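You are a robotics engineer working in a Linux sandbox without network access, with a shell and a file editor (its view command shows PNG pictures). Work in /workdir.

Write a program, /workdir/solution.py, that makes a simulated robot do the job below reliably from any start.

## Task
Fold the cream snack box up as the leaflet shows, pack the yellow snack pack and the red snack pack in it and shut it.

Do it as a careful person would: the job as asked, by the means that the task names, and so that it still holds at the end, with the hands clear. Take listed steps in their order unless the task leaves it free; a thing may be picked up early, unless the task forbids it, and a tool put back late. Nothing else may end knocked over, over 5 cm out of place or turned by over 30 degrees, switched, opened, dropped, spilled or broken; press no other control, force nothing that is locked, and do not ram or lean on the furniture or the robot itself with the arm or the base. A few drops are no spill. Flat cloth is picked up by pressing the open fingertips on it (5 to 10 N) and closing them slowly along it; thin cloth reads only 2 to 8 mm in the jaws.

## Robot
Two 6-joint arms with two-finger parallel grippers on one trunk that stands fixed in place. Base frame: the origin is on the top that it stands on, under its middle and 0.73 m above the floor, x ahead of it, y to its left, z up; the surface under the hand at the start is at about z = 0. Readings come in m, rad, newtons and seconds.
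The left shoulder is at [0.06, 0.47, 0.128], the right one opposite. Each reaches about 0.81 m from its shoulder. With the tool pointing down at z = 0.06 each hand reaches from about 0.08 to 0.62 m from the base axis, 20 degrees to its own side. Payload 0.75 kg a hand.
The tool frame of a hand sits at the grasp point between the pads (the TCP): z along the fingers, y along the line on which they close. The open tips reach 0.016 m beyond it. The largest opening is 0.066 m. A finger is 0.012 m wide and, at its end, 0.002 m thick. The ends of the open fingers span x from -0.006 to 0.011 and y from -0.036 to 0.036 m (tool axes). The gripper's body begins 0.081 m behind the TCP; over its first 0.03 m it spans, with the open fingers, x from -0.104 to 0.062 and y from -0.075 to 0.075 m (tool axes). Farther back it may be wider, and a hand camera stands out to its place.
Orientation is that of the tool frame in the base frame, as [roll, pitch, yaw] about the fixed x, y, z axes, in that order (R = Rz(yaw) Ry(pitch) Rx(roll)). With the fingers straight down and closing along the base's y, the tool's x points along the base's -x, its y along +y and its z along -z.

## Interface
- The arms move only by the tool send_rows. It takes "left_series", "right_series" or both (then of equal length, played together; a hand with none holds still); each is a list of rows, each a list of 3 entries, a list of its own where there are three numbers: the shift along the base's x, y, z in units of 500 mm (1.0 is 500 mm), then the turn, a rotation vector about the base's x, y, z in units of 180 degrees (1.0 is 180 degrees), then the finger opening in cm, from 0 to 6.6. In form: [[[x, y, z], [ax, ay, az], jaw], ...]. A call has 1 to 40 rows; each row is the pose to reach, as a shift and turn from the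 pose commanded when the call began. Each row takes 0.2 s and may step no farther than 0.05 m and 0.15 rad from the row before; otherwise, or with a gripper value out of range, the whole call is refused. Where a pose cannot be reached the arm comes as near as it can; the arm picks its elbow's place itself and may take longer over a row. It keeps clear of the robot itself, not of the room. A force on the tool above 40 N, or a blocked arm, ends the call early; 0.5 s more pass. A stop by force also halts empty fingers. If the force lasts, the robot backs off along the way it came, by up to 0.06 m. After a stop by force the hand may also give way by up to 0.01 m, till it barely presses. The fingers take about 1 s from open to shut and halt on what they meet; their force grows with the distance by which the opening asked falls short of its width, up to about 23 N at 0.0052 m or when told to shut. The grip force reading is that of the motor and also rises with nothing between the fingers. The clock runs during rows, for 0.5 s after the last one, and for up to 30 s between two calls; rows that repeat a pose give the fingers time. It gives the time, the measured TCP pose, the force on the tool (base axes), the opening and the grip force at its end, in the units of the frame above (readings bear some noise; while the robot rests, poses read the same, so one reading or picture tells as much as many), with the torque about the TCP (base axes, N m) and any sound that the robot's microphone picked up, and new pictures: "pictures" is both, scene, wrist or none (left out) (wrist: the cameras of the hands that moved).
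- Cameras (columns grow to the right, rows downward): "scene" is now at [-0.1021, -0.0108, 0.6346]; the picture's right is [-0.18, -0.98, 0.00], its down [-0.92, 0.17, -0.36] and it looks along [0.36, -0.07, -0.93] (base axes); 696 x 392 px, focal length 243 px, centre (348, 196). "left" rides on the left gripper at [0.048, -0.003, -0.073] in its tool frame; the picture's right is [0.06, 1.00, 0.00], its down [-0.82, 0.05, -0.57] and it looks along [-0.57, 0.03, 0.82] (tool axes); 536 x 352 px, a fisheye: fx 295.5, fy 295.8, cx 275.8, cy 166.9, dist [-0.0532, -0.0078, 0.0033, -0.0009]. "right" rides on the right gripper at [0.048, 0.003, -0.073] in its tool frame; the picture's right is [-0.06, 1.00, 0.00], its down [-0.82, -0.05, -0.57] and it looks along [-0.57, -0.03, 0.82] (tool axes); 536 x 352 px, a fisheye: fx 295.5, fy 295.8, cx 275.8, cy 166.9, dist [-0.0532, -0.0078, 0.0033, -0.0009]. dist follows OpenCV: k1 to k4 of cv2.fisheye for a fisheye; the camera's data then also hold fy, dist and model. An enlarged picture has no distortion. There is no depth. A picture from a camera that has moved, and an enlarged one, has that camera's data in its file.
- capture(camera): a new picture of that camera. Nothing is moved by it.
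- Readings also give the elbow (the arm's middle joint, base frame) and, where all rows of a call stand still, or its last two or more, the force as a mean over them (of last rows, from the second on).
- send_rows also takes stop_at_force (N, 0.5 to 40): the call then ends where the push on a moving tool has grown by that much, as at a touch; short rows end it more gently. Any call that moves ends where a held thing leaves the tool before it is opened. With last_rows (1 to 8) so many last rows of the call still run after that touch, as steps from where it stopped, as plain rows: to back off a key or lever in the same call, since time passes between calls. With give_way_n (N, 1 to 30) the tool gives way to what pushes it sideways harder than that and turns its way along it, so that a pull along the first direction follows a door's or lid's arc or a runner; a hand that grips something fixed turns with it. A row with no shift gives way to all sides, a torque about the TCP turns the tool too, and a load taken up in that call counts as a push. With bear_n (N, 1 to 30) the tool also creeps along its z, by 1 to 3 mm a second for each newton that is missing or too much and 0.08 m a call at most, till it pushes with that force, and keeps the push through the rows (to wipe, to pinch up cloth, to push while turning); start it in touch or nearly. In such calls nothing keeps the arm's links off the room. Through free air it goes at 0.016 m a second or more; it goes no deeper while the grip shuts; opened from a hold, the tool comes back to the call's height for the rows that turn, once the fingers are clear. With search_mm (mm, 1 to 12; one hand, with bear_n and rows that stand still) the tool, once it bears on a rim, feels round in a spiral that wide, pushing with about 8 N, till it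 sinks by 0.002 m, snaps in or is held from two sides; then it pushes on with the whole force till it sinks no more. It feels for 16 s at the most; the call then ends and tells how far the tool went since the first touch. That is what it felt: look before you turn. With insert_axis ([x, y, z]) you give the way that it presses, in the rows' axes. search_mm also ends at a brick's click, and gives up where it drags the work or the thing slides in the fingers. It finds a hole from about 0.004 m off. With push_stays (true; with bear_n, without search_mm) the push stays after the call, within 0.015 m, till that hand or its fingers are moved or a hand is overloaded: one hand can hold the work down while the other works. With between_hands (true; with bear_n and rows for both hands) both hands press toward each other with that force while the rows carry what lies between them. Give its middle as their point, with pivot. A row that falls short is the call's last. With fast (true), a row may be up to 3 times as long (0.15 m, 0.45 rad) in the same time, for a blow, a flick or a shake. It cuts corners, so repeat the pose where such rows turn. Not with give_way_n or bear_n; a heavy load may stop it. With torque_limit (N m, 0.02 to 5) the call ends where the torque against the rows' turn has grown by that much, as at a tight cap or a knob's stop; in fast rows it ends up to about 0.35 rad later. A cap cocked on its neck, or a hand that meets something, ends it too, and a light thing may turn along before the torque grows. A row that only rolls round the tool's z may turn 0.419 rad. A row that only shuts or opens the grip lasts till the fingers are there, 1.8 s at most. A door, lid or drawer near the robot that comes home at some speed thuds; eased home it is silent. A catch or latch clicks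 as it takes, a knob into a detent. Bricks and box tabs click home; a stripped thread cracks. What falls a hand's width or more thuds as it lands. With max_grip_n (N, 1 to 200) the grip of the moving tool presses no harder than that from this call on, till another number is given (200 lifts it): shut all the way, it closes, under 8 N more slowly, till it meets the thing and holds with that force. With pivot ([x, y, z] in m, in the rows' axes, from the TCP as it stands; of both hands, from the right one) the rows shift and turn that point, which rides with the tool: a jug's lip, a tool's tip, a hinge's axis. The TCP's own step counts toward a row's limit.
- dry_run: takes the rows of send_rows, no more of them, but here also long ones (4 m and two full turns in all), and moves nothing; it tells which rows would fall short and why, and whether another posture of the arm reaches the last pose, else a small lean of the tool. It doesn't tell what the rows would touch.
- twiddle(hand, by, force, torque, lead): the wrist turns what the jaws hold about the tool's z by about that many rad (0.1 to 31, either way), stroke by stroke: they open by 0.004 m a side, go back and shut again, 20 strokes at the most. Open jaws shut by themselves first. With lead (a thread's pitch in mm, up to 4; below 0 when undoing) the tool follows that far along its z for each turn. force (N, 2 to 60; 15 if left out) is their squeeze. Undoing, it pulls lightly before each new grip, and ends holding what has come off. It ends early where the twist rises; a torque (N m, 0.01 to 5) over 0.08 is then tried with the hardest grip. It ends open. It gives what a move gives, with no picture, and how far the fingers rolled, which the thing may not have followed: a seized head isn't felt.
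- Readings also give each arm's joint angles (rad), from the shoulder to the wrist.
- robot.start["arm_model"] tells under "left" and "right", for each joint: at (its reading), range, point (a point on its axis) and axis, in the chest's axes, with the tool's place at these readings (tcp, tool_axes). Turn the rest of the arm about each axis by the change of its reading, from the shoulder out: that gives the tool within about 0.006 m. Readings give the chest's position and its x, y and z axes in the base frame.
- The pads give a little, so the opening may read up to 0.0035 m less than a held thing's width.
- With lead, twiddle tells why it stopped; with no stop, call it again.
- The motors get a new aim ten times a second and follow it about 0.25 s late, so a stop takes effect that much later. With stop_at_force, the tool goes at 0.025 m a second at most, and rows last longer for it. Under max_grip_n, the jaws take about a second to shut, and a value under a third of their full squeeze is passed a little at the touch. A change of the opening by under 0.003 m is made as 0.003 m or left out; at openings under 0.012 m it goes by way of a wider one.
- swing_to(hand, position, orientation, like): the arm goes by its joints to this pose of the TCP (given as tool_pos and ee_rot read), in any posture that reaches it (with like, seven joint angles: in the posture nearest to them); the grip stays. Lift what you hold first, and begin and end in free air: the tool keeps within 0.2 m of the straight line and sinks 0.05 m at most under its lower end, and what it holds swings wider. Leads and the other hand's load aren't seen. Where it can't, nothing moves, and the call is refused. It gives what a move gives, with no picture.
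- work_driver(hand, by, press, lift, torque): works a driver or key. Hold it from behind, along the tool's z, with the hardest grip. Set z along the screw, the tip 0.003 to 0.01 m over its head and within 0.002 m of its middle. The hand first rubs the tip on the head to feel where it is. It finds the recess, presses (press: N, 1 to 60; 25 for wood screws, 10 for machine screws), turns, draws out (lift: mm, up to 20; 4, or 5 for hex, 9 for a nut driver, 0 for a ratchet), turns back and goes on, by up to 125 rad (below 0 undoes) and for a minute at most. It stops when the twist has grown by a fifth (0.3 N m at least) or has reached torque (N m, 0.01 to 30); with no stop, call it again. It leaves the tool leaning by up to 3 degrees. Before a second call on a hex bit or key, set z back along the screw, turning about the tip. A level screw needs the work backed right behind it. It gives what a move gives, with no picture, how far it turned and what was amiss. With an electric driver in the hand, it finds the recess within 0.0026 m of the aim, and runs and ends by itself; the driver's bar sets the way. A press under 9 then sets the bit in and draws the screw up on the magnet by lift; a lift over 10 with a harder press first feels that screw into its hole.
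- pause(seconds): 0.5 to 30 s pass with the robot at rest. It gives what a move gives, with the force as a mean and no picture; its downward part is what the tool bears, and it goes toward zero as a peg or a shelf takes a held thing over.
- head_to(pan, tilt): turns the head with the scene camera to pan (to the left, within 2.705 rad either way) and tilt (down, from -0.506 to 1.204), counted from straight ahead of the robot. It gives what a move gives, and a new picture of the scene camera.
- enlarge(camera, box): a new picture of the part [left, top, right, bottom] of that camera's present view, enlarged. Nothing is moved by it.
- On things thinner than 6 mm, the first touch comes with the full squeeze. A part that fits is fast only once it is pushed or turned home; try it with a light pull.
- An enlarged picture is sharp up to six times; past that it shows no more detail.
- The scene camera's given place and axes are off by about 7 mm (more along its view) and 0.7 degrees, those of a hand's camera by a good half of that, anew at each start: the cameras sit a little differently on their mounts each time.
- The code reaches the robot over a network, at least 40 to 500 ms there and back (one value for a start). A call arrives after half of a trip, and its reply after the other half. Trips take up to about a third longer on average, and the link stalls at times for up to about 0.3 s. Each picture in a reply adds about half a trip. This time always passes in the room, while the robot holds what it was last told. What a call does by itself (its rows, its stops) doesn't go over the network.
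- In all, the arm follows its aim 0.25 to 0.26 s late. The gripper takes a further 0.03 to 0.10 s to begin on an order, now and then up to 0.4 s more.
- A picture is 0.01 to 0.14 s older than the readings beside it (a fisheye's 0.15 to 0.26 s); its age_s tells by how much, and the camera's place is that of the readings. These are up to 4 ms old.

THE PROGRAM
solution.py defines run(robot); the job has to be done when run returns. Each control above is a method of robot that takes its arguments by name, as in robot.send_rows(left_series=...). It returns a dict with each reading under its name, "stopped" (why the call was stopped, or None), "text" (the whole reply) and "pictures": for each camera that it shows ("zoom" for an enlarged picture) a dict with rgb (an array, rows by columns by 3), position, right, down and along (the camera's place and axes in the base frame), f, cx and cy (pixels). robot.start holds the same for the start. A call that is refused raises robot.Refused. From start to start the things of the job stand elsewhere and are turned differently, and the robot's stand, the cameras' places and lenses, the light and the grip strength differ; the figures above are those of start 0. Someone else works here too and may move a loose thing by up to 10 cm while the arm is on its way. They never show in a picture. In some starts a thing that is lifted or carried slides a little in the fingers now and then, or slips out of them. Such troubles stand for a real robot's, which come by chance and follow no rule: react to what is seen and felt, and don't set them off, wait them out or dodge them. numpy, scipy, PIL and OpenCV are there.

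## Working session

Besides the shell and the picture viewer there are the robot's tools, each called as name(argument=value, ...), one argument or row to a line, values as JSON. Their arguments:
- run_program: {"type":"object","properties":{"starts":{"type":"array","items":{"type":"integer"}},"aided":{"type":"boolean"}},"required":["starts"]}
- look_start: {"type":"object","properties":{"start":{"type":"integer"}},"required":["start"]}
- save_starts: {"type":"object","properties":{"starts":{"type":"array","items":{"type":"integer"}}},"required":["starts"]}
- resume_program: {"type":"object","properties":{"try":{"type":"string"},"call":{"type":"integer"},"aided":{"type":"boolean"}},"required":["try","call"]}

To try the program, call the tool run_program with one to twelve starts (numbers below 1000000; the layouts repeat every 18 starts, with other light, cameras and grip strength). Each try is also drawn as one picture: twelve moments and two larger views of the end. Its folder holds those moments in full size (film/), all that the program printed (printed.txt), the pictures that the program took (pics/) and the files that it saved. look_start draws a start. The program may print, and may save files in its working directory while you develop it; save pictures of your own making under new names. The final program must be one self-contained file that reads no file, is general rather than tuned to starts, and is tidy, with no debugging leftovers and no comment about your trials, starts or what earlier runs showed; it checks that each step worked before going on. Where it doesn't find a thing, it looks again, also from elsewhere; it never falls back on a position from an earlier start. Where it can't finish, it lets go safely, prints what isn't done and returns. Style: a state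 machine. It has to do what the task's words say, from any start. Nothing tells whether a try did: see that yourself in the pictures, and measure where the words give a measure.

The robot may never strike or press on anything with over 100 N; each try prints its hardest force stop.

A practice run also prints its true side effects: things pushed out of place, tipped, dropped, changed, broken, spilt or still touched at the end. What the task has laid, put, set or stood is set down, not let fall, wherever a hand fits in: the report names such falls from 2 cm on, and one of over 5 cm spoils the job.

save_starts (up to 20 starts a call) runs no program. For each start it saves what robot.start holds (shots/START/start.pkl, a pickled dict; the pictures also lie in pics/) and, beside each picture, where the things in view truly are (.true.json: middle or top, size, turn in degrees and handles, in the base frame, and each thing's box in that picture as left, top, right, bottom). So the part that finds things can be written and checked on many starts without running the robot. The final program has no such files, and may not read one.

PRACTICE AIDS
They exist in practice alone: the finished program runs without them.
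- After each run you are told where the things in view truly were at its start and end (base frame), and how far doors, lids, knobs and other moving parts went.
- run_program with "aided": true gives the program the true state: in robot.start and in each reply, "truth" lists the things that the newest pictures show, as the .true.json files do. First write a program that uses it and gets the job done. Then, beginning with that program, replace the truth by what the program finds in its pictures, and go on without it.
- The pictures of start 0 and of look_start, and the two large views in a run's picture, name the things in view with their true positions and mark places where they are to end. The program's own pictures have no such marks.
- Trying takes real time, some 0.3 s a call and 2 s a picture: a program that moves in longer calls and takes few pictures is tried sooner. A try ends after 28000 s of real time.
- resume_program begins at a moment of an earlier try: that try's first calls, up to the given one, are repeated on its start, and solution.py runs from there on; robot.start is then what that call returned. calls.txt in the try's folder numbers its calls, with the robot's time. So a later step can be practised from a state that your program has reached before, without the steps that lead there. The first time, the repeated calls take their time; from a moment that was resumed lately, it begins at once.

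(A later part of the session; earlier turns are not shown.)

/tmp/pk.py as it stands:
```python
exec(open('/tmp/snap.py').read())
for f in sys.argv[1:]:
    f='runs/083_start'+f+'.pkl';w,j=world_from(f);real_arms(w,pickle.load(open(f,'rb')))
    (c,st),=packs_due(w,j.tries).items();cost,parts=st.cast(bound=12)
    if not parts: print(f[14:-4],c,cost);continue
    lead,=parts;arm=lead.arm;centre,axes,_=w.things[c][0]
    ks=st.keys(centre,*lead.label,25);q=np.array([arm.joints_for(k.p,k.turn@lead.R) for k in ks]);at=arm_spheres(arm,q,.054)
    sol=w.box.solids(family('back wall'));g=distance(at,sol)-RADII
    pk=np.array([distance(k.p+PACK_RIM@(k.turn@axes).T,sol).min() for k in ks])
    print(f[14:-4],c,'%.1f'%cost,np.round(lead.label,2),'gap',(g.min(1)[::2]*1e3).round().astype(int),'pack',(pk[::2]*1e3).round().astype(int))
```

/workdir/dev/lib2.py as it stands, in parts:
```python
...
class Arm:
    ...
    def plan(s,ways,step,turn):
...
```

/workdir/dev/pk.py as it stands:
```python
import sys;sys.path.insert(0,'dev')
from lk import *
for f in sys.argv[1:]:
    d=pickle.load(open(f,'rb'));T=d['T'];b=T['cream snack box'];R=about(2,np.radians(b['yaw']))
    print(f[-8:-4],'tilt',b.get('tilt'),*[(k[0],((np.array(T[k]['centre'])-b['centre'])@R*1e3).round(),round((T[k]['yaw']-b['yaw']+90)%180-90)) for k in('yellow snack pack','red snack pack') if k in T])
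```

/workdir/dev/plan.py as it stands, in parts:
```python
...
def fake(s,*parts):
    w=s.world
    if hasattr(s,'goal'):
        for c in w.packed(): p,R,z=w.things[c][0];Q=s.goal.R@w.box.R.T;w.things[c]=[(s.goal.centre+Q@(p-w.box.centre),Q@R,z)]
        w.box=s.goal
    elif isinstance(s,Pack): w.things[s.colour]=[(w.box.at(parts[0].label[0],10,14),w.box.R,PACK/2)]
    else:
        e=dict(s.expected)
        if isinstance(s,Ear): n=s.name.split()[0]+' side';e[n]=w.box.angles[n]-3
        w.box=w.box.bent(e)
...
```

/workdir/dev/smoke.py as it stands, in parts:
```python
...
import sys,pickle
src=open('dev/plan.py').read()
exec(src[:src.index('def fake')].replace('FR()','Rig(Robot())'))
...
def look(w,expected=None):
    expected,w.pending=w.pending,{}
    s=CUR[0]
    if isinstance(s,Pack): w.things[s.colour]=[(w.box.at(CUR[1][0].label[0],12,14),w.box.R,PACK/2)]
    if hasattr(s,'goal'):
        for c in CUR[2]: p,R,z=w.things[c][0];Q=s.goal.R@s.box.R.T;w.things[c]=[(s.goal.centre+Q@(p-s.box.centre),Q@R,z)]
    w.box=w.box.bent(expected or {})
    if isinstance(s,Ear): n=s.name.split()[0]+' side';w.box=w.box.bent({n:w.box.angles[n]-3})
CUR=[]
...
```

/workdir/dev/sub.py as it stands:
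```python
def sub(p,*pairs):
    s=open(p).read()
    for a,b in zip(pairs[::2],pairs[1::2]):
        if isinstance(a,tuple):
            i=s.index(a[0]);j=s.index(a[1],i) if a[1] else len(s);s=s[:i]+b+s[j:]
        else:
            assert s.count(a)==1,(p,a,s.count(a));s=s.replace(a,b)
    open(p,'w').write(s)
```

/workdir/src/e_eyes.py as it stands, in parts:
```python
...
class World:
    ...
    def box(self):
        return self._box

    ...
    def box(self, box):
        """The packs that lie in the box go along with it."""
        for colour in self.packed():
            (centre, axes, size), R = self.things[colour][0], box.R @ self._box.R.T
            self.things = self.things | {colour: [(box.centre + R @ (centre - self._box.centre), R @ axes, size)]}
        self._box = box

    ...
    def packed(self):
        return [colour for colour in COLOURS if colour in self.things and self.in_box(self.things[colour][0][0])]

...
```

```bash
cd /workdir; cat src/e_eyes.py
```

```text
# ---------------------------------------------------------------- finding the other things

PACK, BOARD, LEAFLET = np.array([54, 122, 22]) * MM, np.array([190, 170, 9]) * MM, np.array([420, 193, 265]) * MM
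LABEL, LABEL_OFF = np.array([44, 40]) * MM, 21 * MM
LABEL_LINES = np.array([(14.5, 12.5, 2.5), (18, 4, 2.5), (11, -6.5, 4), (7, -15, 2.5)]) * MM  # half length, height, half height
COLOURS = {'yellow': lambda r, g, b: np.minimum(r, g) - b - 1.5 * np.maximum(r - g - .3, 0), 'red': lambda r, g, b: r - np.maximum(g, b)}


SHAPES = {'board': polygon(np.array([(-.5, -.5, 1), (.5, -.5, 1), (.5, .5, 1), (-.5, .5, 1)]) * BOARD, .012),
          'leaflet': polygon(np.array([(-.5, -.05, .9), (-.5, -.5, 0), (.5, -.5, 0), (.5, -.05, .9)]) * LEAFLET, .012, False),
          'edge': polygon([(0, -.5, 0), (0, .5, 0)], .012, False)}


def solids_of(name, place):
    centre, R = place * [1, 1, 0], about(2, place[2])
    if name == 'board':
        return [(centre + Z * BOARD[2] / 2, R, BOARD / 2)]
    slope, size = np.degrees(np.arctan2(LEAFLET[1] / 2, LEAFLET[2])), np.array([LEAFLET[0], 6 * MM, np.hypot(LEAFLET[1] / 2, LEAFLET[2])])
    return [(centre + R @ (LEAFLET * [0, s / 4, .5]), R @ turn(X, s * slope), size / 2) for s in (1, -1)] + [(centre, R, LEAFLET * [.5, .5, .04])]


def colourful(rgb, colour):
    return COLOURS[colour](*np.moveaxis(np.log(rgb + np.float32(12)), -1, 0))


def labels(view, colour, on_table):
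    """Points of the table's area at which a label of this colour may lie, likeliest first."""
    rgb, points = view.top(np.array([.15, 0, .028]), .55, 3 * MM)
    level = cv2.GaussianBlur(colourful(rgb, colour), (0, 0), 3.5) * (on_table(points) > 0)
    peaks = np.argwhere((level == cv2.dilate(level, np.ones((21, 21)))) & (level > .4))
    return [points[i, j] for i, j in sorted(peaks, key=lambda peak: -level[tuple(peak)])[:4]]


def shows_print(view, box):
    """Whether the three orange nuts that are printed on the lid show where they should."""
    lid = box['lid']
    points = [[lid.at(x + dx, .1035 + dy, -CARD / 2) for dx in (-.006, .006) for dy in (-.003, .003)] for x in (-.036, 0, .036, -.066, .066)]
    levels = colourful(view.read(view.rgb, view.project(np.array(points))), 'yellow').mean(1)
    return np.median(levels[:3]) > levels[3:].min() + .2


def read_label(view, colour, near):
    """The pack whose label lies near this point, at its height, as a solid; None if there is none."""
    step = .5 * MM
    rgb, points = view.top(near, .06, step)
    level = colourful(rgb, colour)
    peak = np.quantile(level, .95)
    mask = cv2.morphologyEx(np.uint8(level > .72 * peak), cv2.MORPH_CLOSE, np.ones((5, 5)))
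    outlines = cv2.findContours(mask, cv2.RETR_EXTERNAL, cv2.CHAIN_APPROX_NONE)[0]
    if peak < .6 or not outlines:
        return None
    mask = cv2.drawContours(0 * mask, [max(outlines, key=cv2.contourArea)], 0, 1, -1)
    pixels = np.argwhere(cv2.morphologyEx(mask, cv2.MORPH_OPEN, cv2.getStructuringElement(cv2.MORPH_ELLIPSE, (17, 17))))
    if not .8 < len(pixels) * step ** 2 / LABEL.prod() < 1.25:
        return None
    offsets = (pixels - pixels.mean(0)) @ [step, 1j * step]
    yaws = np.angle(-(offsets ** 4).sum()) / 4 + np.arange(4) * np.pi / 2
    ink, local = -level[tuple(pixels.T)], offsets * np.exp(-1j * yaws)[:, None]
    inner = np.abs(np.stack([local[0].real, local[0].imag])).max(0) < 18 * MM
    text = np.any([(np.abs(local.real) < length) & (np.abs(local.imag - y) < height) for length, y, height in LABEL_LINES], 0)
    match = [np.corrcoef(ink[inner], lines[inner])[0, 1] for lines in text]
    R = about(2, yaws[np.argmax(match)])
    return (points[tuple(pixels.T)].mean(0) + R @ [0, LABEL_OFF, -PACK[2] / 2], R, PACK / 2) if max(match) > .25 else None


# ---------------------------------------------------------------- what is known of the scene

HEAD_TILT = 1.2
ANYWHERE = places(np.arange(-.05, .4, .015), np.arange(-.42, .43, .015), np.radians(np.arange(0, 360, 5)))
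CALIBRATION_SPREAD = np.r_[[.04] * 6, [.012] * 3, [.003] * 3, [.008] * 3]
CORNERS = np.array(list(itertools.product((-1, 1), repeat=3)))
ROUND = unit([way for way in itertools.product((-1, 0, 1), repeat=3) if any(way)])
BODIES = [centre + CORNERS * (size + 4 * MM) @ axes.T for centre, axes, size in ROBOT] + [
    (x, y, 0) + np.vstack([about(2, np.arange(16) * np.pi / 8) @ (radius + 8 * MM, 0, z) for z in (0, top)]) for x, y, radius, top in POSTS]
ALL_ROUND, BEHIND = (Z * .1, np.eye(3), np.array([1, 1, .17])), (-X * .4, np.eye(3), np.array([.28, 1, .25]))  # where unseen things may stand
FINGERS_IN_VIEW = np.int32([[(186, 98), (192, 145), (146, 352), (0, 352), (0, 168)], [(358, 98), (355, 145), (410, 352), (536, 352), (536, 168)]])


def balls(centres, radii):
    return (centres[:, None] + radii[:, None, None] * ROUND).reshape(-1, 3)


class World:
    """The box, the solids of the other things and the table's edges, kept up by looking."""

    def __init__(self, rig):
        self.rig, self._box, self.things, self.spots = rig, None, {'unseen': [ALL_ROUND]}, {}
        self.edges = [(-X, .065)]  # the robot's foot stands on the table, so it reaches back that far
        self.mount, self.head, self.pending = np.zeros(6), None, {}

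    @property
    def box(self):
        return self._box

    @box.setter
    def box(self, box):
        """The packs that lie in the box go along with it."""
        for colour in self.packed():
            (centre, axes, size), R = self.things[colour][0], box.R @ self._box.R.T
            self.things = self.things | {colour: [(box.centre + R @ (centre - self._box.centre), R @ axes, size)]}
        self._box = box

    def imagined(self, box):
        world = copy.copy(self)
        world.box = box
        return world

    def but(self, *names):
        """The solids of the things outside the box, but for the named ones."""
        names += tuple(self.packed())
        return [solid for name, solids in self.things.items() if name not in names for solid in solids]

    def sheets(self):
        """The box's panels as last seen, and as the step under way is expected to leave them."""
        moved = {name for crease in self.pending for name in family(crease)}
        return self.box.solids() + self.box.bent(self.pending).solids(moved) if self.box else []

    def on_table(self, points):
        """How far inside the table's edges each point lies."""
        return np.min([limit - points @ normal for normal, limit in self.edges], 0)

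    def hide_robot(self, view, arms):
        for body in BODIES:
            view.hide(body)
        for arm in arms:
            at = spheres(arm.side, arm.joints() + arm.offset, arm.opening()) + arm.shift
            view.hide(balls(np.array([SHOULDER[arm.side], at[-len(UPPER_AT) - 1]]), np.array([.06, .05])))
            for part in slice(0, FINGERS, 2), slice(1, FINGERS, 2), slice(FINGERS, WHOLE_HAND), slice(WHOLE_HAND - 1, -len(UPPER_AT)):
                view.hide(balls(at[part], RADII[part] + 4 * MM))

    def head_view(self, picture):
        view = View(picture)
        view.p, view.R = view.pose(self.mount)
        self.hide_robot(view, self.rig.arms)
        return view

    def wide(self, pan=None):
        reply = self.rig.call('capture', camera='scene') if pan is None else self.rig.call('head_to', pan=pan, tilt=HEAD_TILT)
        self.head = self.head_view(reply['pictures']['scene'])
        return self.head

    def zoom(self, points, margin):
        u, size = self.head.project(points), self.head.rgb.shape[1::-1]
        u, margin = np.column_stack([u.real, u.imag]), margin / self.head.pixel(points.mean(0))
        low = np.clip(u.min(0) - margin, 0, np.subtract(size, 40))
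        corners = np.r_[low, np.clip(u.max(0) + margin, low + 40, size)]
        return self.head_view(self.rig.call('enlarge', camera='scene', box=[int(v) for v in corners])['pictures']['zoom'])

    def hand_picture(self, arm):
        """A picture of the hand's camera, and where that camera is said to sit from the fingertips."""
        self.rig.call('pause', seconds=.5)
        picture = self.rig.call('capture', camera=arm.side)['pictures'][arm.side]
        (p, R), (eye, axes) = arm.reading(), View.given(picture)
        return picture, (eye - p) @ R - Z * TIP, R.T @ axes

    def hand_view(self, arm):
        (picture, eye, axes), (p, R) = self.hand_picture(arm), arm.pose()
        view = View(picture, p + R @ eye, R @ axes)
        view.p, view.R = view.pose(arm.mount)
        cv2.fillPoly(view.free, FINGERS_IN_VIEW, 0)
        self.hide_robot(view, [self.rig.other(arm)])
        return view, (arm.joints(), eye, axes)

    def find_blank(self):
        """Find the flat blank, and take the head camera's true height and tilt from it."""
        for pan in 0, .5, -.5:
            box = search_box(self.wide(pan), Box(.15, 0., 0.), ANYWHERE, .015, 40)
            if Outline(self.head, box).share(self.head)[0] > .55:
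                self.wide(0)
                view, fixed = self.zoom(box.corners(), .025), np.zeros(len(CREASES))
                box, _ = refine(view, box, np.r_[PLACE_SPREAD * 9, fixed, np.zeros(6)], (12, 8, 5))
                box, _ = refine(view, box, np.r_[PLACE_SPREAD * 9, fixed, .005, .005, .008, .01, .01, .01], (8, 5, 3, 2, 2))
                if Outline(view, box).share(view)[0] > .75:
                    p, R = View.given(view.picture)
                    self.box, self.mount = box, np.r_[(view.p - p) @ R, rotvec(R.T @ view.R)]
                    return
        raise Retry('the flat box is nowhere to be seen')

    def find_surroundings(self):
        view, self.things, self.spots, self.edges = self.wide(), {}, {}, self.edges[:1]
        lines = np.array([(d * np.cos(a), d * np.sin(a), a) for a in np.radians(np.arange(-18, 19, 1.5)) for d in np.arange(.2, .6, .01)])
        for score, place in search(view, *SHAPES['edge'], lines, .01, 6):
            normal = about(2, place[2]) @ X
            if score > .6 and self.box.centre @ normal < place[:2] @ normal[:2] - .05:
                self.edges.append((normal, place[:2] @ normal[:2]))
        self.find_thing('leaflet', places(np.arange(.25, .65, .012), np.arange(-.55, .55, .012), np.radians(np.arange(-130, -49, 4))))
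        if 'leaflet' not in self.things:
            self.things['unseen'] = [BEHIND]
        for colour in COLOURS:
            self.find_pack(colour)
        x, y, _ = np.mean([self.things[colour][0][0] for colour in COLOURS], 0)
        near = np.arange(-.12, .12, .012)
        self.find_thing('board', places(x + near, y + near, np.radians(np.arange(0, 180, 5))))

    def find_thing(self, name, candidates):
        """Take the best of these places for the thing, if it shows there clearly better than where it was.

        Where another place fits it about as well, that is kept clear of too.
        """
        candidates = candidates[self.on_table(candidates) > .06]
        if len(candidates):
            (score, place), *others = search(self.head, *SHAPES[name], candidates, .012, 4)
            known = search(self.head, *SHAPES[name], self.spots[name][None], 3 * MM, 1)[0][0] if name in self.spots else 0
            if score > max(.55, known + .25):
                rivals = [other for fit, other in others if fit > score - .04 and .04 < np.linalg.norm((other - place)[:2]) < .2]
                self.spots[name], self.things[name] = place, [solid for at in [place] + rivals[:1] for solid in solids_of(name, at)]

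    def nearby(self, view, box):
        """The box where it best fits, should someone have moved it."""
        return search_box(view, box, around(box.state()[:3], .012, 10, .17), .012)

    def look(self):
        """Bring the box's state up to date; a step may have left its creases as expected or as they were."""
        guesses, loose = [self.box] + [self.box.bent(self.pending)] * bool(self.pending), self.pending
        shown = ['floor'] + [name for name in CREASES if self.box.corners([name])[:, 2].max() > .01] + [
            name for crease in loose for name in family(crease)]
        self.wide()
        for attempt, enough in enumerate((.72, .68, .64, .6)):
            view = self.zoom(np.vstack([box.corners(PANELS if attempt else shown) for box in guesses]), .03)
            view.learn_card(guesses[0])
            fits = [(box, score) for box, score in (fit_box(view, guess, loose) for guess in guesses) if not closed(box) or shows_print(view, box)]
            box, _ = max(fits, key=lambda fit: fit[1], default=(None, 0))
            if box and Outline(view, box).share(view)[0] > enough:
                break
            guesses = [search_box(self.head, guess, ANYWHERE, .015, 40) if attempt == 1 else self.nearby(self.head, guess) for guess in guesses]
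            loose = CREASES if attempt else loose
        else:
            raise Retry('the box is not to be made out')
        self.box, self.pending = flattened(box), {}
        for name, place in list(self.spots.items()):
            self.find_thing(name, around(place, .012, 9, .2))

    def follow(self, guess, loose):
        """Bring the box's place and the loose creases up to date while the hands are lowering the lid."""
        self.wide()
        view = self.zoom(guess.corners(), .05)
        view.learn_card(guess)
        held, near = {name: angle for name, angle in guess.angles.items() if name not in loose}, around(guess.state()[:3], .008, 5, .25)
        starts = [search_box(view, guess.bent({'lid': guess.angles['lid'] + off}), near, .008, 4) for off in (-10, -3, 4)]
        box, _ = max((fit_box(view, start, loose, held) for start in starts), key=lambda fit: fit[1])
        self.box = box if Outline(view, box).share(view)[0] > .6 else guess

    def confirm(self):
        """Make sure, just before touching it, that the box has not been moved."""
        view = self.wide()
        moved = self.nearby(view, self.box)
        if (np.abs(moved.corners(['floor']) - self.box.corners(['floor'])).max() > 5 * MM
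                and Outline(view, moved).score(view, .6) > Outline(view, self.box).score(view, .6) + 15):
            self.box = moved
            raise Retry('the box has been moved')

    def rest_height(self, point):
        """How high the face lies on which a pack at this point rests."""
        if self.in_box(point):
            return CARD
        return BOARD[2] * ('board' not in self.things or distance(point * [1, 1, 0], self.things['board']) < .01)

    def packed(self):
        return [colour for colour in COLOURS if colour in self.things and self.in_box(self.things[colour][0][0])]

    def in_box(self, point):
        return bool((np.abs((point - self.box.centre) @ self.box.R)[:2] < (.094, .085)).all())

    def across_box(self, colour):
        return (self.things[colour][0][0] - self.box.centre) @ self.box.R[:, 0]

    def well_laid(self, colour):
        """Whether the pack lies lengthwise in one half of the box, clear of where the wings and the flap go."""
        centre, axes, size = self.things[colour][0]
        x, y, _ = ((centre + np.array([(1, 1, 0), (1, -1, 0), (-1, 1, 0), (-1, -1, 0)]) * size @ axes.T - self.box.centre) @ self.box.R).T
        return bool((x * np.sign(x.mean())).min() > -6 * MM and np.abs(x).max() < .084 and y.min() > -.064 and y.max() < .088)

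    def find_pack(self, colour):
        for pan in None, .5, -.5:
            for point in labels(self.wide(pan), colour, self.on_table):
                point = point * [1, 1, 0] + Z * (self.rest_height(point) + PACK[2])
                pack = read_label(self.zoom(point[None], .07), colour, point)
                if pack:
                    self.things[colour] = [pack]
                    return pan and self.wide(0)
        self.wide(0)
        raise Retry(f'the {colour} snack pack is nowhere to be seen')

    def viewpoints(self, arm, used, count):
        """Postures, as unlike as may be, in which the flat blank tells the hand's camera well where it is."""
        view, (_, eye, axes) = self.hand_view(arm)
        aims = np.array([(*self.box.at(x, y), far) for x in (-70, 70) for y in (-140, -50, 50) for far in (.2, .28)])
        R, aims = np.repeat(POKERS[0], len(aims), 0), np.tile(aims, (len(POKERS[0]), 1))
        cameras = aims[:, :3] - R @ axes @ unit([0, -.2, 1]) * aims[:, 3:]
        q = solve(arm.side, cameras - R @ eye, R)
        at = spheres(arm.side, q, OPEN)
        fit = (strain(q) < .6) & (at[:, 0, 2] > .055) & (np.min([own_room(at), room(at, self.but()), headroom(at)], 0) > .04)
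        points, out, _ = (part[RIM_CUT][::2] for part in self.box.rim())
        rays = points - cameras[fit, None]
        view.p, view.R, view.free[:] = np.zeros(3), np.eye(3), 1
        cv2.fillPoly(view.free, FINGERS_IN_VIEW, 0)
        seen = view.read(view.free, view.project(rays @ (R @ axes)[fit])) * np.all([from_robot(points - rays * t) > .01 for t in (.03, .15, .3)], 0)
        normals = unit(np.cross(rays, np.cross(Z, out))) * (seen / np.linalg.norm(rays, axis=-1))[..., None]
        J = np.concatenate([normals, np.cross(rays, normals)], -1) * view.picture['f']
        doubt = np.sqrt(np.linalg.inv(np.swapaxes(J, 1, 2) @ J + np.eye(6)).diagonal(0, 1, 2)[:, :3].sum(1))
        q = q[fit][doubt < max(1.2 * MM, np.quantile(doubt, .25) if len(doubt) else 0)]
        if len(q) < count:
            raise Retry('a hand cannot get a view of the box')
        picks = list(used) or [q[np.argmin(np.linalg.norm(q - q.mean(0), axis=1))]]
        while len(picks) < len(used) + count:
            picks.append(q[np.argmax(np.linalg.norm((q[:, None] - picks) * [1.5, 1.5, 1.5, .8, 1, .4], axis=-1).min(1))])
        return picks[len(used):]

    def sight(self, arm):
        """Where the hand's camera truly is, told by the flat blank in its picture; None if it doesn't show."""
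        view, reading = self.hand_view(arm)
        outline, (p, R), fits = Outline(view, self.box), (view.p, view.R), []
        turns = np.radians(places(np.arange(-8, 8.1), np.arange(-8, 8.1), np.arange(-8, 8.1, 2)))
        u = view.project(outline.points[::2], np.hstack([0 * turns, turns]))
        scores = view.edges(u, outline.normals[::2], 4, .1).sum(1)
        for _ in range(4):
            best = turns[np.argmax(scores)]
            scores[np.abs(turns - best).max(1) < .04] = -np.inf
            view.p, view.R = p, R @ matrix(best)
            _, information = refine(view, self.box, np.r_[np.zeros(3 + len(CREASES)), [.012] * 3, [.05] * 3], (14, 10, 7, 5, 3, 2, 2))
            outline = Outline(view, self.box)
            fits.append((outline.score(view), *outline.share(view), view.p, view.R, information))
        _, share, points, p, R, information = max(fits, key=lambda fit: fit[0])
        view.p, view.R = p, R
        if share > .8 and points > 50:
            spread = np.linalg.inv(information) / 2 + np.diag([.4 * MM] * 3 + [.002] * 3) ** 2
            return *reading, p, R, np.linalg.inv(np.linalg.cholesky(spread))


def calibrate(arm, sights):
    """Fit the offsets of the arm's joints, base and camera to its sights; returns how badly each is met."""
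    q, eye, axes, seen_at, seen_axes, weights = map(np.array, zip(*sights))

    def misses(x):
        *_, p, R = links(arm.side, q + x[:6])
        p, R = p + x[6:9] + apply(R, eye + axes @ x[9:12]), R @ axes @ matrix(x[12:])
        back = np.swapaxes(seen_axes, 1, 2)
        return apply(weights, np.hstack([apply(back, p - seen_at), rotvec(back @ R)]))

    x = least_squares(lambda x: np.r_[misses(x).ravel(), x / CALIBRATION_SPREAD], np.r_[arm.offset, arm.shift, arm.mount],
                      loss='soft_l1', f_scale=2, x_scale=CALIBRATION_SPREAD).x
    held = arm.joints_for(arm.p, arm.R)
    arm.offset, arm.shift, arm.mount = np.split(x, [6, 9])
    arm.p, arm.R = arm.pose_at(held)
    return np.sqrt((misses(x) ** 2).mean(1))
```

```bash
cd /workdir; cat src/g_fold.py src/h_lid.py
```

```text
# ---------------------------------------------------------------- folding the tray

HOOK, WIDE = .05, .064
COUNTER = .4  # the part of a push that the holding hand pushes back


def rests_at(peak):
    """The angle to which a crease springs back."""
    return .63 * (peak - 14)


def walls(box):
    return [name for name in ('left side', 'right side') if box.angles[name] > 75] + ['front wall'] * bool(latched(box))


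class Raise(Step):
    """Carry the free edge of a row of panels up and over through the key angles, with one finger of the open hand.

    The finger pushes across the last panel with a force that `pushes` gives by the whole bend, and at first
    `edgewise` too, so that friction takes a low edge along. With `jam` it goes on where ears are in the way.
    """

    def __init__(self, world, names, keys, expected, pushes, edgewise, leans, hold=3, short=0., jam=0, step=5):
        super().__init__(world)
        self.names, self.expected, self.boxes = names, expected, self.through(names, keys, step)
        self.pushes, self.edgewise, self.hold, self.short, self.jam = pushes, edgewise, hold, short, jam
        last, (x, y) = names[-1], PANELS[names[-1]][2]
        self.outward, boxes = self.box.R @ [x, y, 0], spread_over(self.boxes, 4)
        forces = [self.force(box) for box in boxes[:-1]] + [boxes[-1][last].inner * max(jam, *pushes[1])]
        tools = astride(self.outward, leans, leans[0], weight=3 if self.box.bend(names) < 3 else .2)  # a tilted finger slips off flat card
        strokes = [(along, [Key(box[last].at(along, box[last].high[1] - .01) + self.outward * (gap - HOOK / 2), box, force=force)
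                            for box, gap, force in zip(boxes, (.02, .008, .004, 0), forces)], *tools)
                   for along in ((0,) if names == FRONT else (-.04, 0, .04))]
        spots = (np.array([15, -15, -45]) * x, (-45, 0, 45)) if x else ((-35, 0, 35), np.array([30, -10, -50]) * y)
        self.roles = self.held(Role(strokes, HOOK, family(names[0])), *spots, (0, -10 * y), push=self.outward * edgewise * COUNTER)

    def force(self, box):
        panel, bend = box[self.names[-1]], box.bend(self.names)
        return (panel.inner * np.interp(bend, *self.pushes) * np.interp(bend - self.box.bend(self.names), (0, 20), (.25, 1))
                - panel.out * np.interp(bend, (25, 45, 100), (self.edgewise, min(self.edgewise, 11), 0)))

    def play(self, lead, hold):
        pusher, outward, edge, last = lead.arm, self.outward, self.box[self.names[-1]], self.boxes[-1]
        tip, rise = finger(lead.R, HOOK, outward), np.zeros(3)
        first = np.clip(edge.at(0, edge.high[1] - self.short, -CARD / 2)[2], 0, 16 * MM)

        def way(box, load=1.):
            depth = np.interp(box.bend(self.names), (45, 75), (first, 16 * MM))
            return Way(behind_edge(box[self.names[-1]], lead.label, tip, outward, depth, self.short) + rise, force=self.force(box) * load)

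        def push(ways):
            self.rig.move({pusher: ways, hold.arm: [Way(force=-Z * HOLD_FORCE - way.force * [COUNTER, COUNTER, 0]) for way in ways]}, step=None)

        low = first < 14 * MM
        start = way(self.box).p + outward * (10 if low else 18) * MM
        self.take_up(hold, pusher, Way(start, lead.R, HOOK).raised())
        if low:
            rise = Z * self.press(pusher, start * [1, 1, 0], 6, tip)
        else:
            pusher.go(start)
        push([Way(way(self.box).p + outward * gap, force=self.force(self.box) * part - Z * 4 * low)
              for gap, part in ((5 * MM, .3), (0, .8), (0, 1))])
        self.note('hooked', pusher)
        for part in np.array_split(self.boxes, 2):
            push([way(box) for box in part])
            self.note('raise', pusher)
        if self.jam:
            goal = way(last)
            pusher.go(force=unit(goal.force) * self.jam)
            for _ in range(10):
                if (pusher.pose()[0] - goal.p) @ unit(goal.force) > 2 * MM:
                    break
                self.rig.call('pause', seconds=.5)
            pusher.move([goal])
        self.rig.call('pause', seconds=self.hold)
        self.note('held', pusher)
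        push([way(last.bent({name: last.angles[name] * part for name in self.names}), load) for part, load in np.linspace((1, .6), (.45, 0), 10)])
        self.leave(pusher, hold.arm)


class ByWall(Step):
    """A step in which one hand pinches a standing wall and takes the tray through a row of poses."""

    def pinching(self, boxes, penalty):
        """The role of that hand; `penalty` gives the cost of pinching at a point."""
        box, strokes = self.box, []
        for name, along in itertools.product(walls(box), (0, -.045, .045)):
            label, lean = (name, (along, .032, .0034 * (name == 'front wall'))), 90 - box.angles[name]
            tools, costs = astride(unit(-box[name].inner * [1, 1, 0]), (lean,), lean)
            strokes.append((label, self.keys(label, boxes), tools, costs + penalty(box[name].at(*label[1]), along)))
        touched = walls(box) + (['left front ear', 'right front ear'] + FRONT) * bool(latched(box))
        return Role(strokes, .02, touched)

    def keys(self, label, boxes):
        name, grip = label
        return [Key(box[name].at(*grip), box, box.move('floor')[0] @ self.box.R.T) for box in boxes]

    def ways(self, lead, boxes):
        return [Way(key.p, key.turn @ lead.R) for key in self.keys(lead.label, boxes)]

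    def over(self, lead):
        grip, = self.ways(lead, [self.box])
        return Way(grip.p, grip.R, .03)

    def pinch(self, lead):
        arm, grip = lead.arm, self.over(lead)
        arm.go(grip.p + Z * .025)
        arm.settle()
        arm.move([grip])
        arm.go(width=0.)
        if not .5 * MM < arm.opening() < 16 * MM:
            raise Retry('the wall is not between the fingers')


class Tip(ByWall):
    """Start the fold of a wall that lies flat: hold it down and tip the tray up against it."""

    def __init__(self, world, name, angle):
        super().__init__(world)
        self.name, self.angle, self.expected = name, angle, {name: rests_at(angle - 4)}
        wall, y = self.box[name], 127 * PANELS[name][2][1]
        lead = self.pinching([self.box.tipped(name, t) for t in (0, 4, angle / 3, angle * 2 / 3, angle)] + [self.box.bent(self.expected)],
                             lambda p, _: (.07 / ((wall.origin - p) @ wall.out)) ** 4 / 2)
        self.roles = self.held(lead, (-25, 0, 25), (y,), (0, y), panels=family(name))

    def play(self, lead, hold):
        arm, rest = lead.arm, self.expected[self.name]

        def tip(start, end):
            angles = np.linspace(start, end, int(abs(end - start) / 3) + 2)[1:]
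            arm.move(self.ways(lead, [self.box.tipped(self.name, t) for t in angles]), step=None, carrying=True)

        self.take_up(hold, arm, self.over(lead).raised())
        self.pinch(lead)
        tip(0, self.angle)
        self.rig.call('pause', seconds=2)
        self.note('tipped', arm)
        tip(self.angle, rest)
        self.lift_off(hold.arm)
        tip(rest, 0)
        arm.go(width=.024)
        self.leave(arm)


class Ear(Step):
    """Carry an ear round its upright crease, pushing low with the pad of a finger so that the side stays as it stands."""

    def __init__(self, world, name, angle):
        super().__init__(world)
        self.name, self.angle, self.expected = name, angle, {name: rests_at(angle)}
        side, end, _ = name.split()
        self.outward, keys = unit(-self.box.bent({name: 0})[name].inner * [1, 1, 0]), []
        for t, gap in zip(np.linspace(self.box.angles[name], angle, 4), (.018, .008, .014, .02)):
            box, facing = self.box.bent({name: t}), self.facing(t)
            keys.append(Key(box[name].at(0, .042, -gap) * [1, 1, 0] + Z * .016 - facing @ self.outward * WIDE / 2, box, facing, box[name].inner * 4))
        tools, costs = astride(self.outward, (8, 16), 8, (-44, -32, -18, -10, 0, 10, 18, 32, 44))
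        skids = crowding(.5 - tools[..., 2] @ self.box.bent({name: 0})[name].out, .35) * 2  # fingers that point at the ear's end slip off it
        self.roles = self.held(Role([(None, keys, tools, costs + skids)], WIDE, [name, f'{side} side']),
                               np.array([20, -15, -50]) * SIDES[side], np.array([-40, 5, 50]) * (1 if end == 'front' else -1), weight=.05)

    def facing(self, angle):
        """The turn with which the hand follows the ear, as long as a push on its upper edge would wedge it fast."""
        return turn(Z, np.sign(self.box[self.name].along[2]) * np.clip(angle, -10, 55))

    def play(self, lead, hold):
        pusher, name, now = lead.arm, self.name, self.box.angles[self.name]

        def way(angle, force):
            panel, R = self.box.bent({name: angle})[name], self.facing(angle) @ lead.R
            tip, slant = finger(R, WIDE, self.facing(angle) @ self.outward), R[:, 2] @ panel.out / -R[2, 2]
            p = behind_face(panel, -np.sign(panel.along[2]) * 13 * MM, np.clip(.042 + .014 * slant, .03, .05), tip)
            return Way(p + Z * max(0, 11 * MM + sole(tip) - p[2]), R, WIDE, panel.inner * force)

        start = way(now, 0)
        start.p = start.p - self.box[name].inner * 12 * MM
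        self.take_up(hold, pusher, start.raised())
        pusher.move([start])
        pusher.move([way(t, np.interp(t, (now, now + 20, self.angle + 1), (0, 1.5, 4.5))) for t in np.linspace(now, self.angle, 24)], step=None)
        self.rig.call('pause', seconds=5)
        self.note('held', pusher)
        pusher.move([way(t, 0) for t in np.linspace(self.angle, 60, 10)], step=None)
        self.leave(pusher, hold.arm)


class Roll(Step):
    """Push the inner wall over with one finger, catch the front wall with the other, and pinch till the tabs click."""

    expected = LATCHED

    def __init__(self, world):
        super().__init__(world)
        self.outward, now = -self.box.R @ Y, [0, self.box.angles['wall top'], self.box.angles['inner wall']]
        self.boxes = self.through(FRONT, np.maximum([(91, 20, 18), (90, 75, 20), (90, 90, 30), (90, 90, 62)], now), 8)
        self.leans = [turn(self.box.R @ X, np.interp(box.bend(FRONT), (185, 212, 240), (18, 0, -17))) for box in self.boxes]
        keys = [Key(box['inner wall'].at(0, .032, -.004) + lean @ self.outward * half, box, lean)
                for box, lean, half in zip(spread_over(self.boxes, 4), spread_over(self.leans, 4), (.042, .028, .022, .016))]
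        keys.append(Key(self.box.at(0, -83, 14), self.box.bent(self.expected), turn(self.box.R @ X, -10)))
        self.roles = self.held(Role([(None, keys, *astride(self.outward))], .04, FRONT + ['left front ear', 'right front ear', 'floor']),
                               (-40, 0, 40), (20, 55), (0, 40))

    def play(self, lead, hold):
        pusher, upright, outward, ways = lead.arm, lead.R, self.outward, []
        for box, lean in zip(self.boxes, self.leans):
            R, inner, bend, width = lean @ upright, box['inner wall'], box.bend(FRONT), .056
            reach = np.interp(bend, (190, 240), (.035, .041))
            for _ in range(3 if bend > 170 else 0):
                p = behind_face(inner, 0, reach, finger(R, width, -outward))
                width -= short_of(box['front wall'], p, finger(R, width, outward))
            width = min(.056, width + np.interp(bend, (170, 200), (.016, 0)))
            force = inner.inner * np.interp(bend, (90, 140, 185, 205), (1, 6, 7, 0)) - Z * np.interp(bend, (185, 205, 245), (0, 8, 11))
            ways.append(Way(behind_face(inner, 0, reach, finger(R, width, -outward)), R, width, force))
        start = ways[0].p + outward * 12 * MM
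        self.take_up(hold, pusher, Way(start, ways[0].R, .056).raised())
        pusher.go(start)
        pusher.move(ways, step=None)
        self.note('roll', pusher)
        pusher.settle()
        clicks, pusher.bias = self.rig.clicks, np.zeros(6)
        pusher.go(pusher.pose()[0], force=-Z * 3)
        self.note('eased', pusher)
        pusher.go(width=0.)
        self.rig.call('pause', seconds=1)
        self.note('pinch', pusher)
        for lean in 10, 15:
            if self.rig.clicks == clicks:
                pusher.go(pusher.pose()[0] + outward * 2 * MM, upright, force=-Z * 3)
                pusher.go(pusher.pose()[0], force=-Z * 12)
                pusher.go(pusher.pose()[0], turn(self.box.R @ X, -lean) @ upright, force=-Z * 10)
                self.note('rocked', pusher)
        pusher.go(force=np.zeros(3), width=.03)
        self.leave(pusher, hold.arm)


# ---------------------------------------------------------------- the lid's wings and flap

# The stages of a crimp: the wing's angle, the slant of the jaws to the lid, how far in the rear finger
# bears (mm), how far it leans the lid, and the push along the lid (N).
CRIMP = ((0, 48, 20, 0, 0), (0, 48, 23, 5, 0), (0, 48, 34, 5, 1), (80, 52, 43, 5, 3), (90, 55, 50, 5, 5), (100, 55, 59, 5, 6),
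         (112, 61, 58, 5, 3), (130, 71, 57, 5, 2), (150, 81, 55, 5, 2), (168, 86, 53, 5, 1), (95, 86, 51, 4, 0))


def endwise(outward, normal, end, tilts, best):
    """Orientations with the jaws on either face, pointing at a crease or tilted towards its end, and their costs."""
    ways = np.array(list(itertools.product((1, -1), tilts)), float)
    tools = [frame(-outward * np.cos(t) - end * np.sin(t), normal * flip) for flip, t in zip(ways[:, 0], np.radians(ways[:, 1]))]
    return np.array(tools), .01 * np.abs(np.abs(ways[:, 1]) - best)


class Twist(Step):
    """Take a wing or the flap between the fingers and turn it about its crease."""

    def __init__(self, world, name, angle):
        super().__init__(world)
        self.name, self.angle, panel, up = name, angle, self.box[name], self.box['lid'].out
        self.rest = rests_at(angle - 12) if angle > self.box.angles[name] else self.box.angles[name] * .8
        self.expected = {name: self.rest, 'back wall': self.box.angles['back wall'] * (.7 if name == 'lid flap' else 1)}
        end, tilts, along = (panel.along, (-36, -18, 0, 18, 36), 0.) if name == 'lid flap' else (up, (35, 50, 62, 74), np.sign(panel.along @ up) * .04)
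        keys = [Key(panel.at(along, .06) + up * .03 * (name != 'lid flap'), self.box)] + [
            Key(box[name].at(along, .016), box, R) for box, R in map(self.swung, np.linspace(self.box.angles[name], angle, 4))]
        self.roles = self.held(Role([(along, keys, *endwise(panel.out, panel.inner, end, tilts, 0))], .02, ['lid', name]),
                               (-50, 0, 50), (-50, 0, 40), weight=.05)

    def swung(self, angle):
        """The box with the panel at this angle, and the turn that takes it there; the lid goes back as the flap bends."""
        name = self.name
        back = min(max(angle - self.box.angles[name], 0) * .16 * (name == 'lid flap'), max(self.box.angles['back wall'] - 15, 0))
        box = self.box.bent({name: angle, 'back wall': self.box.angles['back wall'] - back})
        return box, box[name].axes @ self.box[name].axes.T

    def play(self, lead, hold):
        pusher, now = lead.arm, self.box.angles[self.name]

        def way(angle, width, back=0.):
            box, rotation = self.swung(angle)
            return Way(box[self.name].at(lead.label, .014) - rotation @ lead.R[:, 2] * back, rotation @ lead.R, width)

        self.take_up(hold, pusher, way(now, .04, .06).raised())
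        pusher.move([way(now, .04, .06), way(now, .04), way(now, .006)])
        pusher.move([way(angle, .006) for angle in np.linspace(now, self.angle, 25)], step=None)
        self.rig.call('pause', seconds=4)
        self.note('twisted', pusher)
        pusher.go(width=.016)
        pusher.move([way(angle, .016) for angle in np.linspace(self.angle, self.rest, 8)] + [way(self.rest, .03), way(self.rest, .03, .06)])
        self.leave(pusher, hold.arm)


class Crimp(Step):
    """With one finger behind the lid, wedge a standing wing over with the other; then roll on and pinch."""

    def __init__(self, world, name, narrowest):
        super().__init__(world)
        self.name, self.narrowest, self.expected = name, narrowest, {name: 95}
        flat, up = self.box.bent({name: 0})[name], self.box['lid'].out
        strokes = [(along, [self.stages(along)[i][0] for i in (0, 1, 3, 5, 7, 9, 11, 12)], *endwise(-flat.inner, flat.out, up, (0, 20, 35, 50, 60), 30))
                   for along in (0., np.sign(flat.along @ up) * .025)]
        self.roles = self.held(Role(strokes, OPEN, LID + [name], hover=0.), (-50, 0, 50), (-30, 20, 55), (0, 55), .2)

    def stages(self, along):
        """For the approach round the lid's side and for each stage: the key, the opening of the jaws and their push."""
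        stages, name, now = [], self.name, self.box.angles[self.name]
        for angle, slant, reach, lean, push in CRIMP:
            slant -= np.clip(64 - now, 0, 10) * (angle < 90)
            box = self.box.bent({'back wall': self.box.angles['back wall'] + lean, 'lid': self.box.angles['lid'] + lean / 2})
            flat, bent = box.bent({name: 0})[name], box.bent({name: max(angle, now)})
            rotation = turn(flat.along, slant) @ box.move('lid')[0] @ self.box.move('lid')[0].T
            line, behind = turn(flat.along, slant) @ flat.out, flat.at(along, -reach * MM, -CARD / 2)
            width = OPEN if angle <= 100 else (bent[name].at(along, flat.high[1], -CARD / 2) - behind) @ line
            stages.append((Key(behind + line * width / 2, bent, rotation), width, -flat.out * push))
        first, flat = stages[0][0], self.box.bent({name: 0})[name]
        return [(first._replace(p=first.p + flat.out * out - flat.inner * back), OPEN, np.zeros(3))
                for out, back in ((.055, .04), (0, .025))] + stages

    def play(self, lead, hold):
        pusher, holder = lead.arm, hold.arm
        clear, start, *ways, loose = (Way(key.p, key.turn @ lead.R, width if width == OPEN else max(width - 7 * MM, self.narrowest), force)
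                               for key, width, force in self.stages(lead.label))
        self.take_up(hold, pusher, clear)
        pusher.move([start])
        for way in ways:
            self.rig.move({pusher: [way], holder: [Way(force=-Z * 25 - way.force * [1, 1, 0] * .8)]}, step=.004)
            self.note('crimp', pusher)
        self.rig.call('pause', seconds=4)
        self.rig.move({pusher: [loose], holder: [Way(force=-Z * HOLD_FORCE)]}, step=.005)
        self.note('crimp loose', pusher)
        pusher.move([ways[0], start, clear], step=.01)
        self.note('crimp clear', pusher)
        self.leave(holder)
```

```bash
cd /workdir; export OMP_NUM_THREADS=1 OPENBLAS_NUM_THREADS=1; PYTHONPATH=dev python - <<'E'
from sub import sub
sub('dev/plan.py',"        for c in w.packed(): p,R,z=w.things[c][0];Q=s.goal.R@w.box.R.T;w.things[c]=[(s.goal.centre+Q@(p-w.box.centre),Q@R,z)]\n","")
sub('dev/smoke.py',"""    if hasattr(s,'goal'):
        for c in CUR[2]: p,R,z=w.things[c][0];Q=s.goal.R@s.box.R.T;w.things[c]=[(s.goal.centre+Q@(p-s.box.centre),Q@R,z)]
""","")
E
(time python dev/smoke.py 14) > /tmp/smoke.txt 2>&1 &
python /tmp/pk.py 34/snap0702 34/snap0745 34/snap0794 11/snap0731 11/snap0741 2>&1 | tail -20; wait; cat /tmp/smoke.txt
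```

```text
34/snap0702 yellow 9.2 [ 36.  179.9   0.2] gap [-6 -2 -6  0 21 41 58 73 73 68 70 59 53 24] pack [49 29  9 10 14 29 50 74 82 80 78 71 51 13]
34/snap0745 yellow 5.3 [-36.  165.2   0. ] gap [71 63 46 32 21 14 12 15 19 26 30 35 46 23] pack [118  99  71  48  27  11  -1   7  11   3  15  22  33  13]
34/snap0794 yellow 12.0
11/snap0731 red 12.0
11/snap0741 red 12.0
[3.8>120,200,-7] Rarl0.1 RaRSl0.1 Rall0.1 RaLSl0.2 EaRBl0.2 [3.6>194,150,-37] EaLBl0.2 EaRFr0.2 EaLFl0.3 RaLS2l0.2 RaRS2l0.2 [5.8>145,135,-112] TiFr0.1 RaFl0.1 RoFl0.4 TiBl0.0 RaBr0.8 TwLWl0.0 [8.7>184,85,-52] CrLWl0.1 [12.0>184,0,-91] TwRWr0.0 CrRWr0.1 [12.0>169,85,-46] TwPl0.1 Payr0.1 Parr0.7 ShLl0.5 PrLl0.0 done sim 1105

real	1m19.902s
user	1m19.126s
sys	0m0.664s
```

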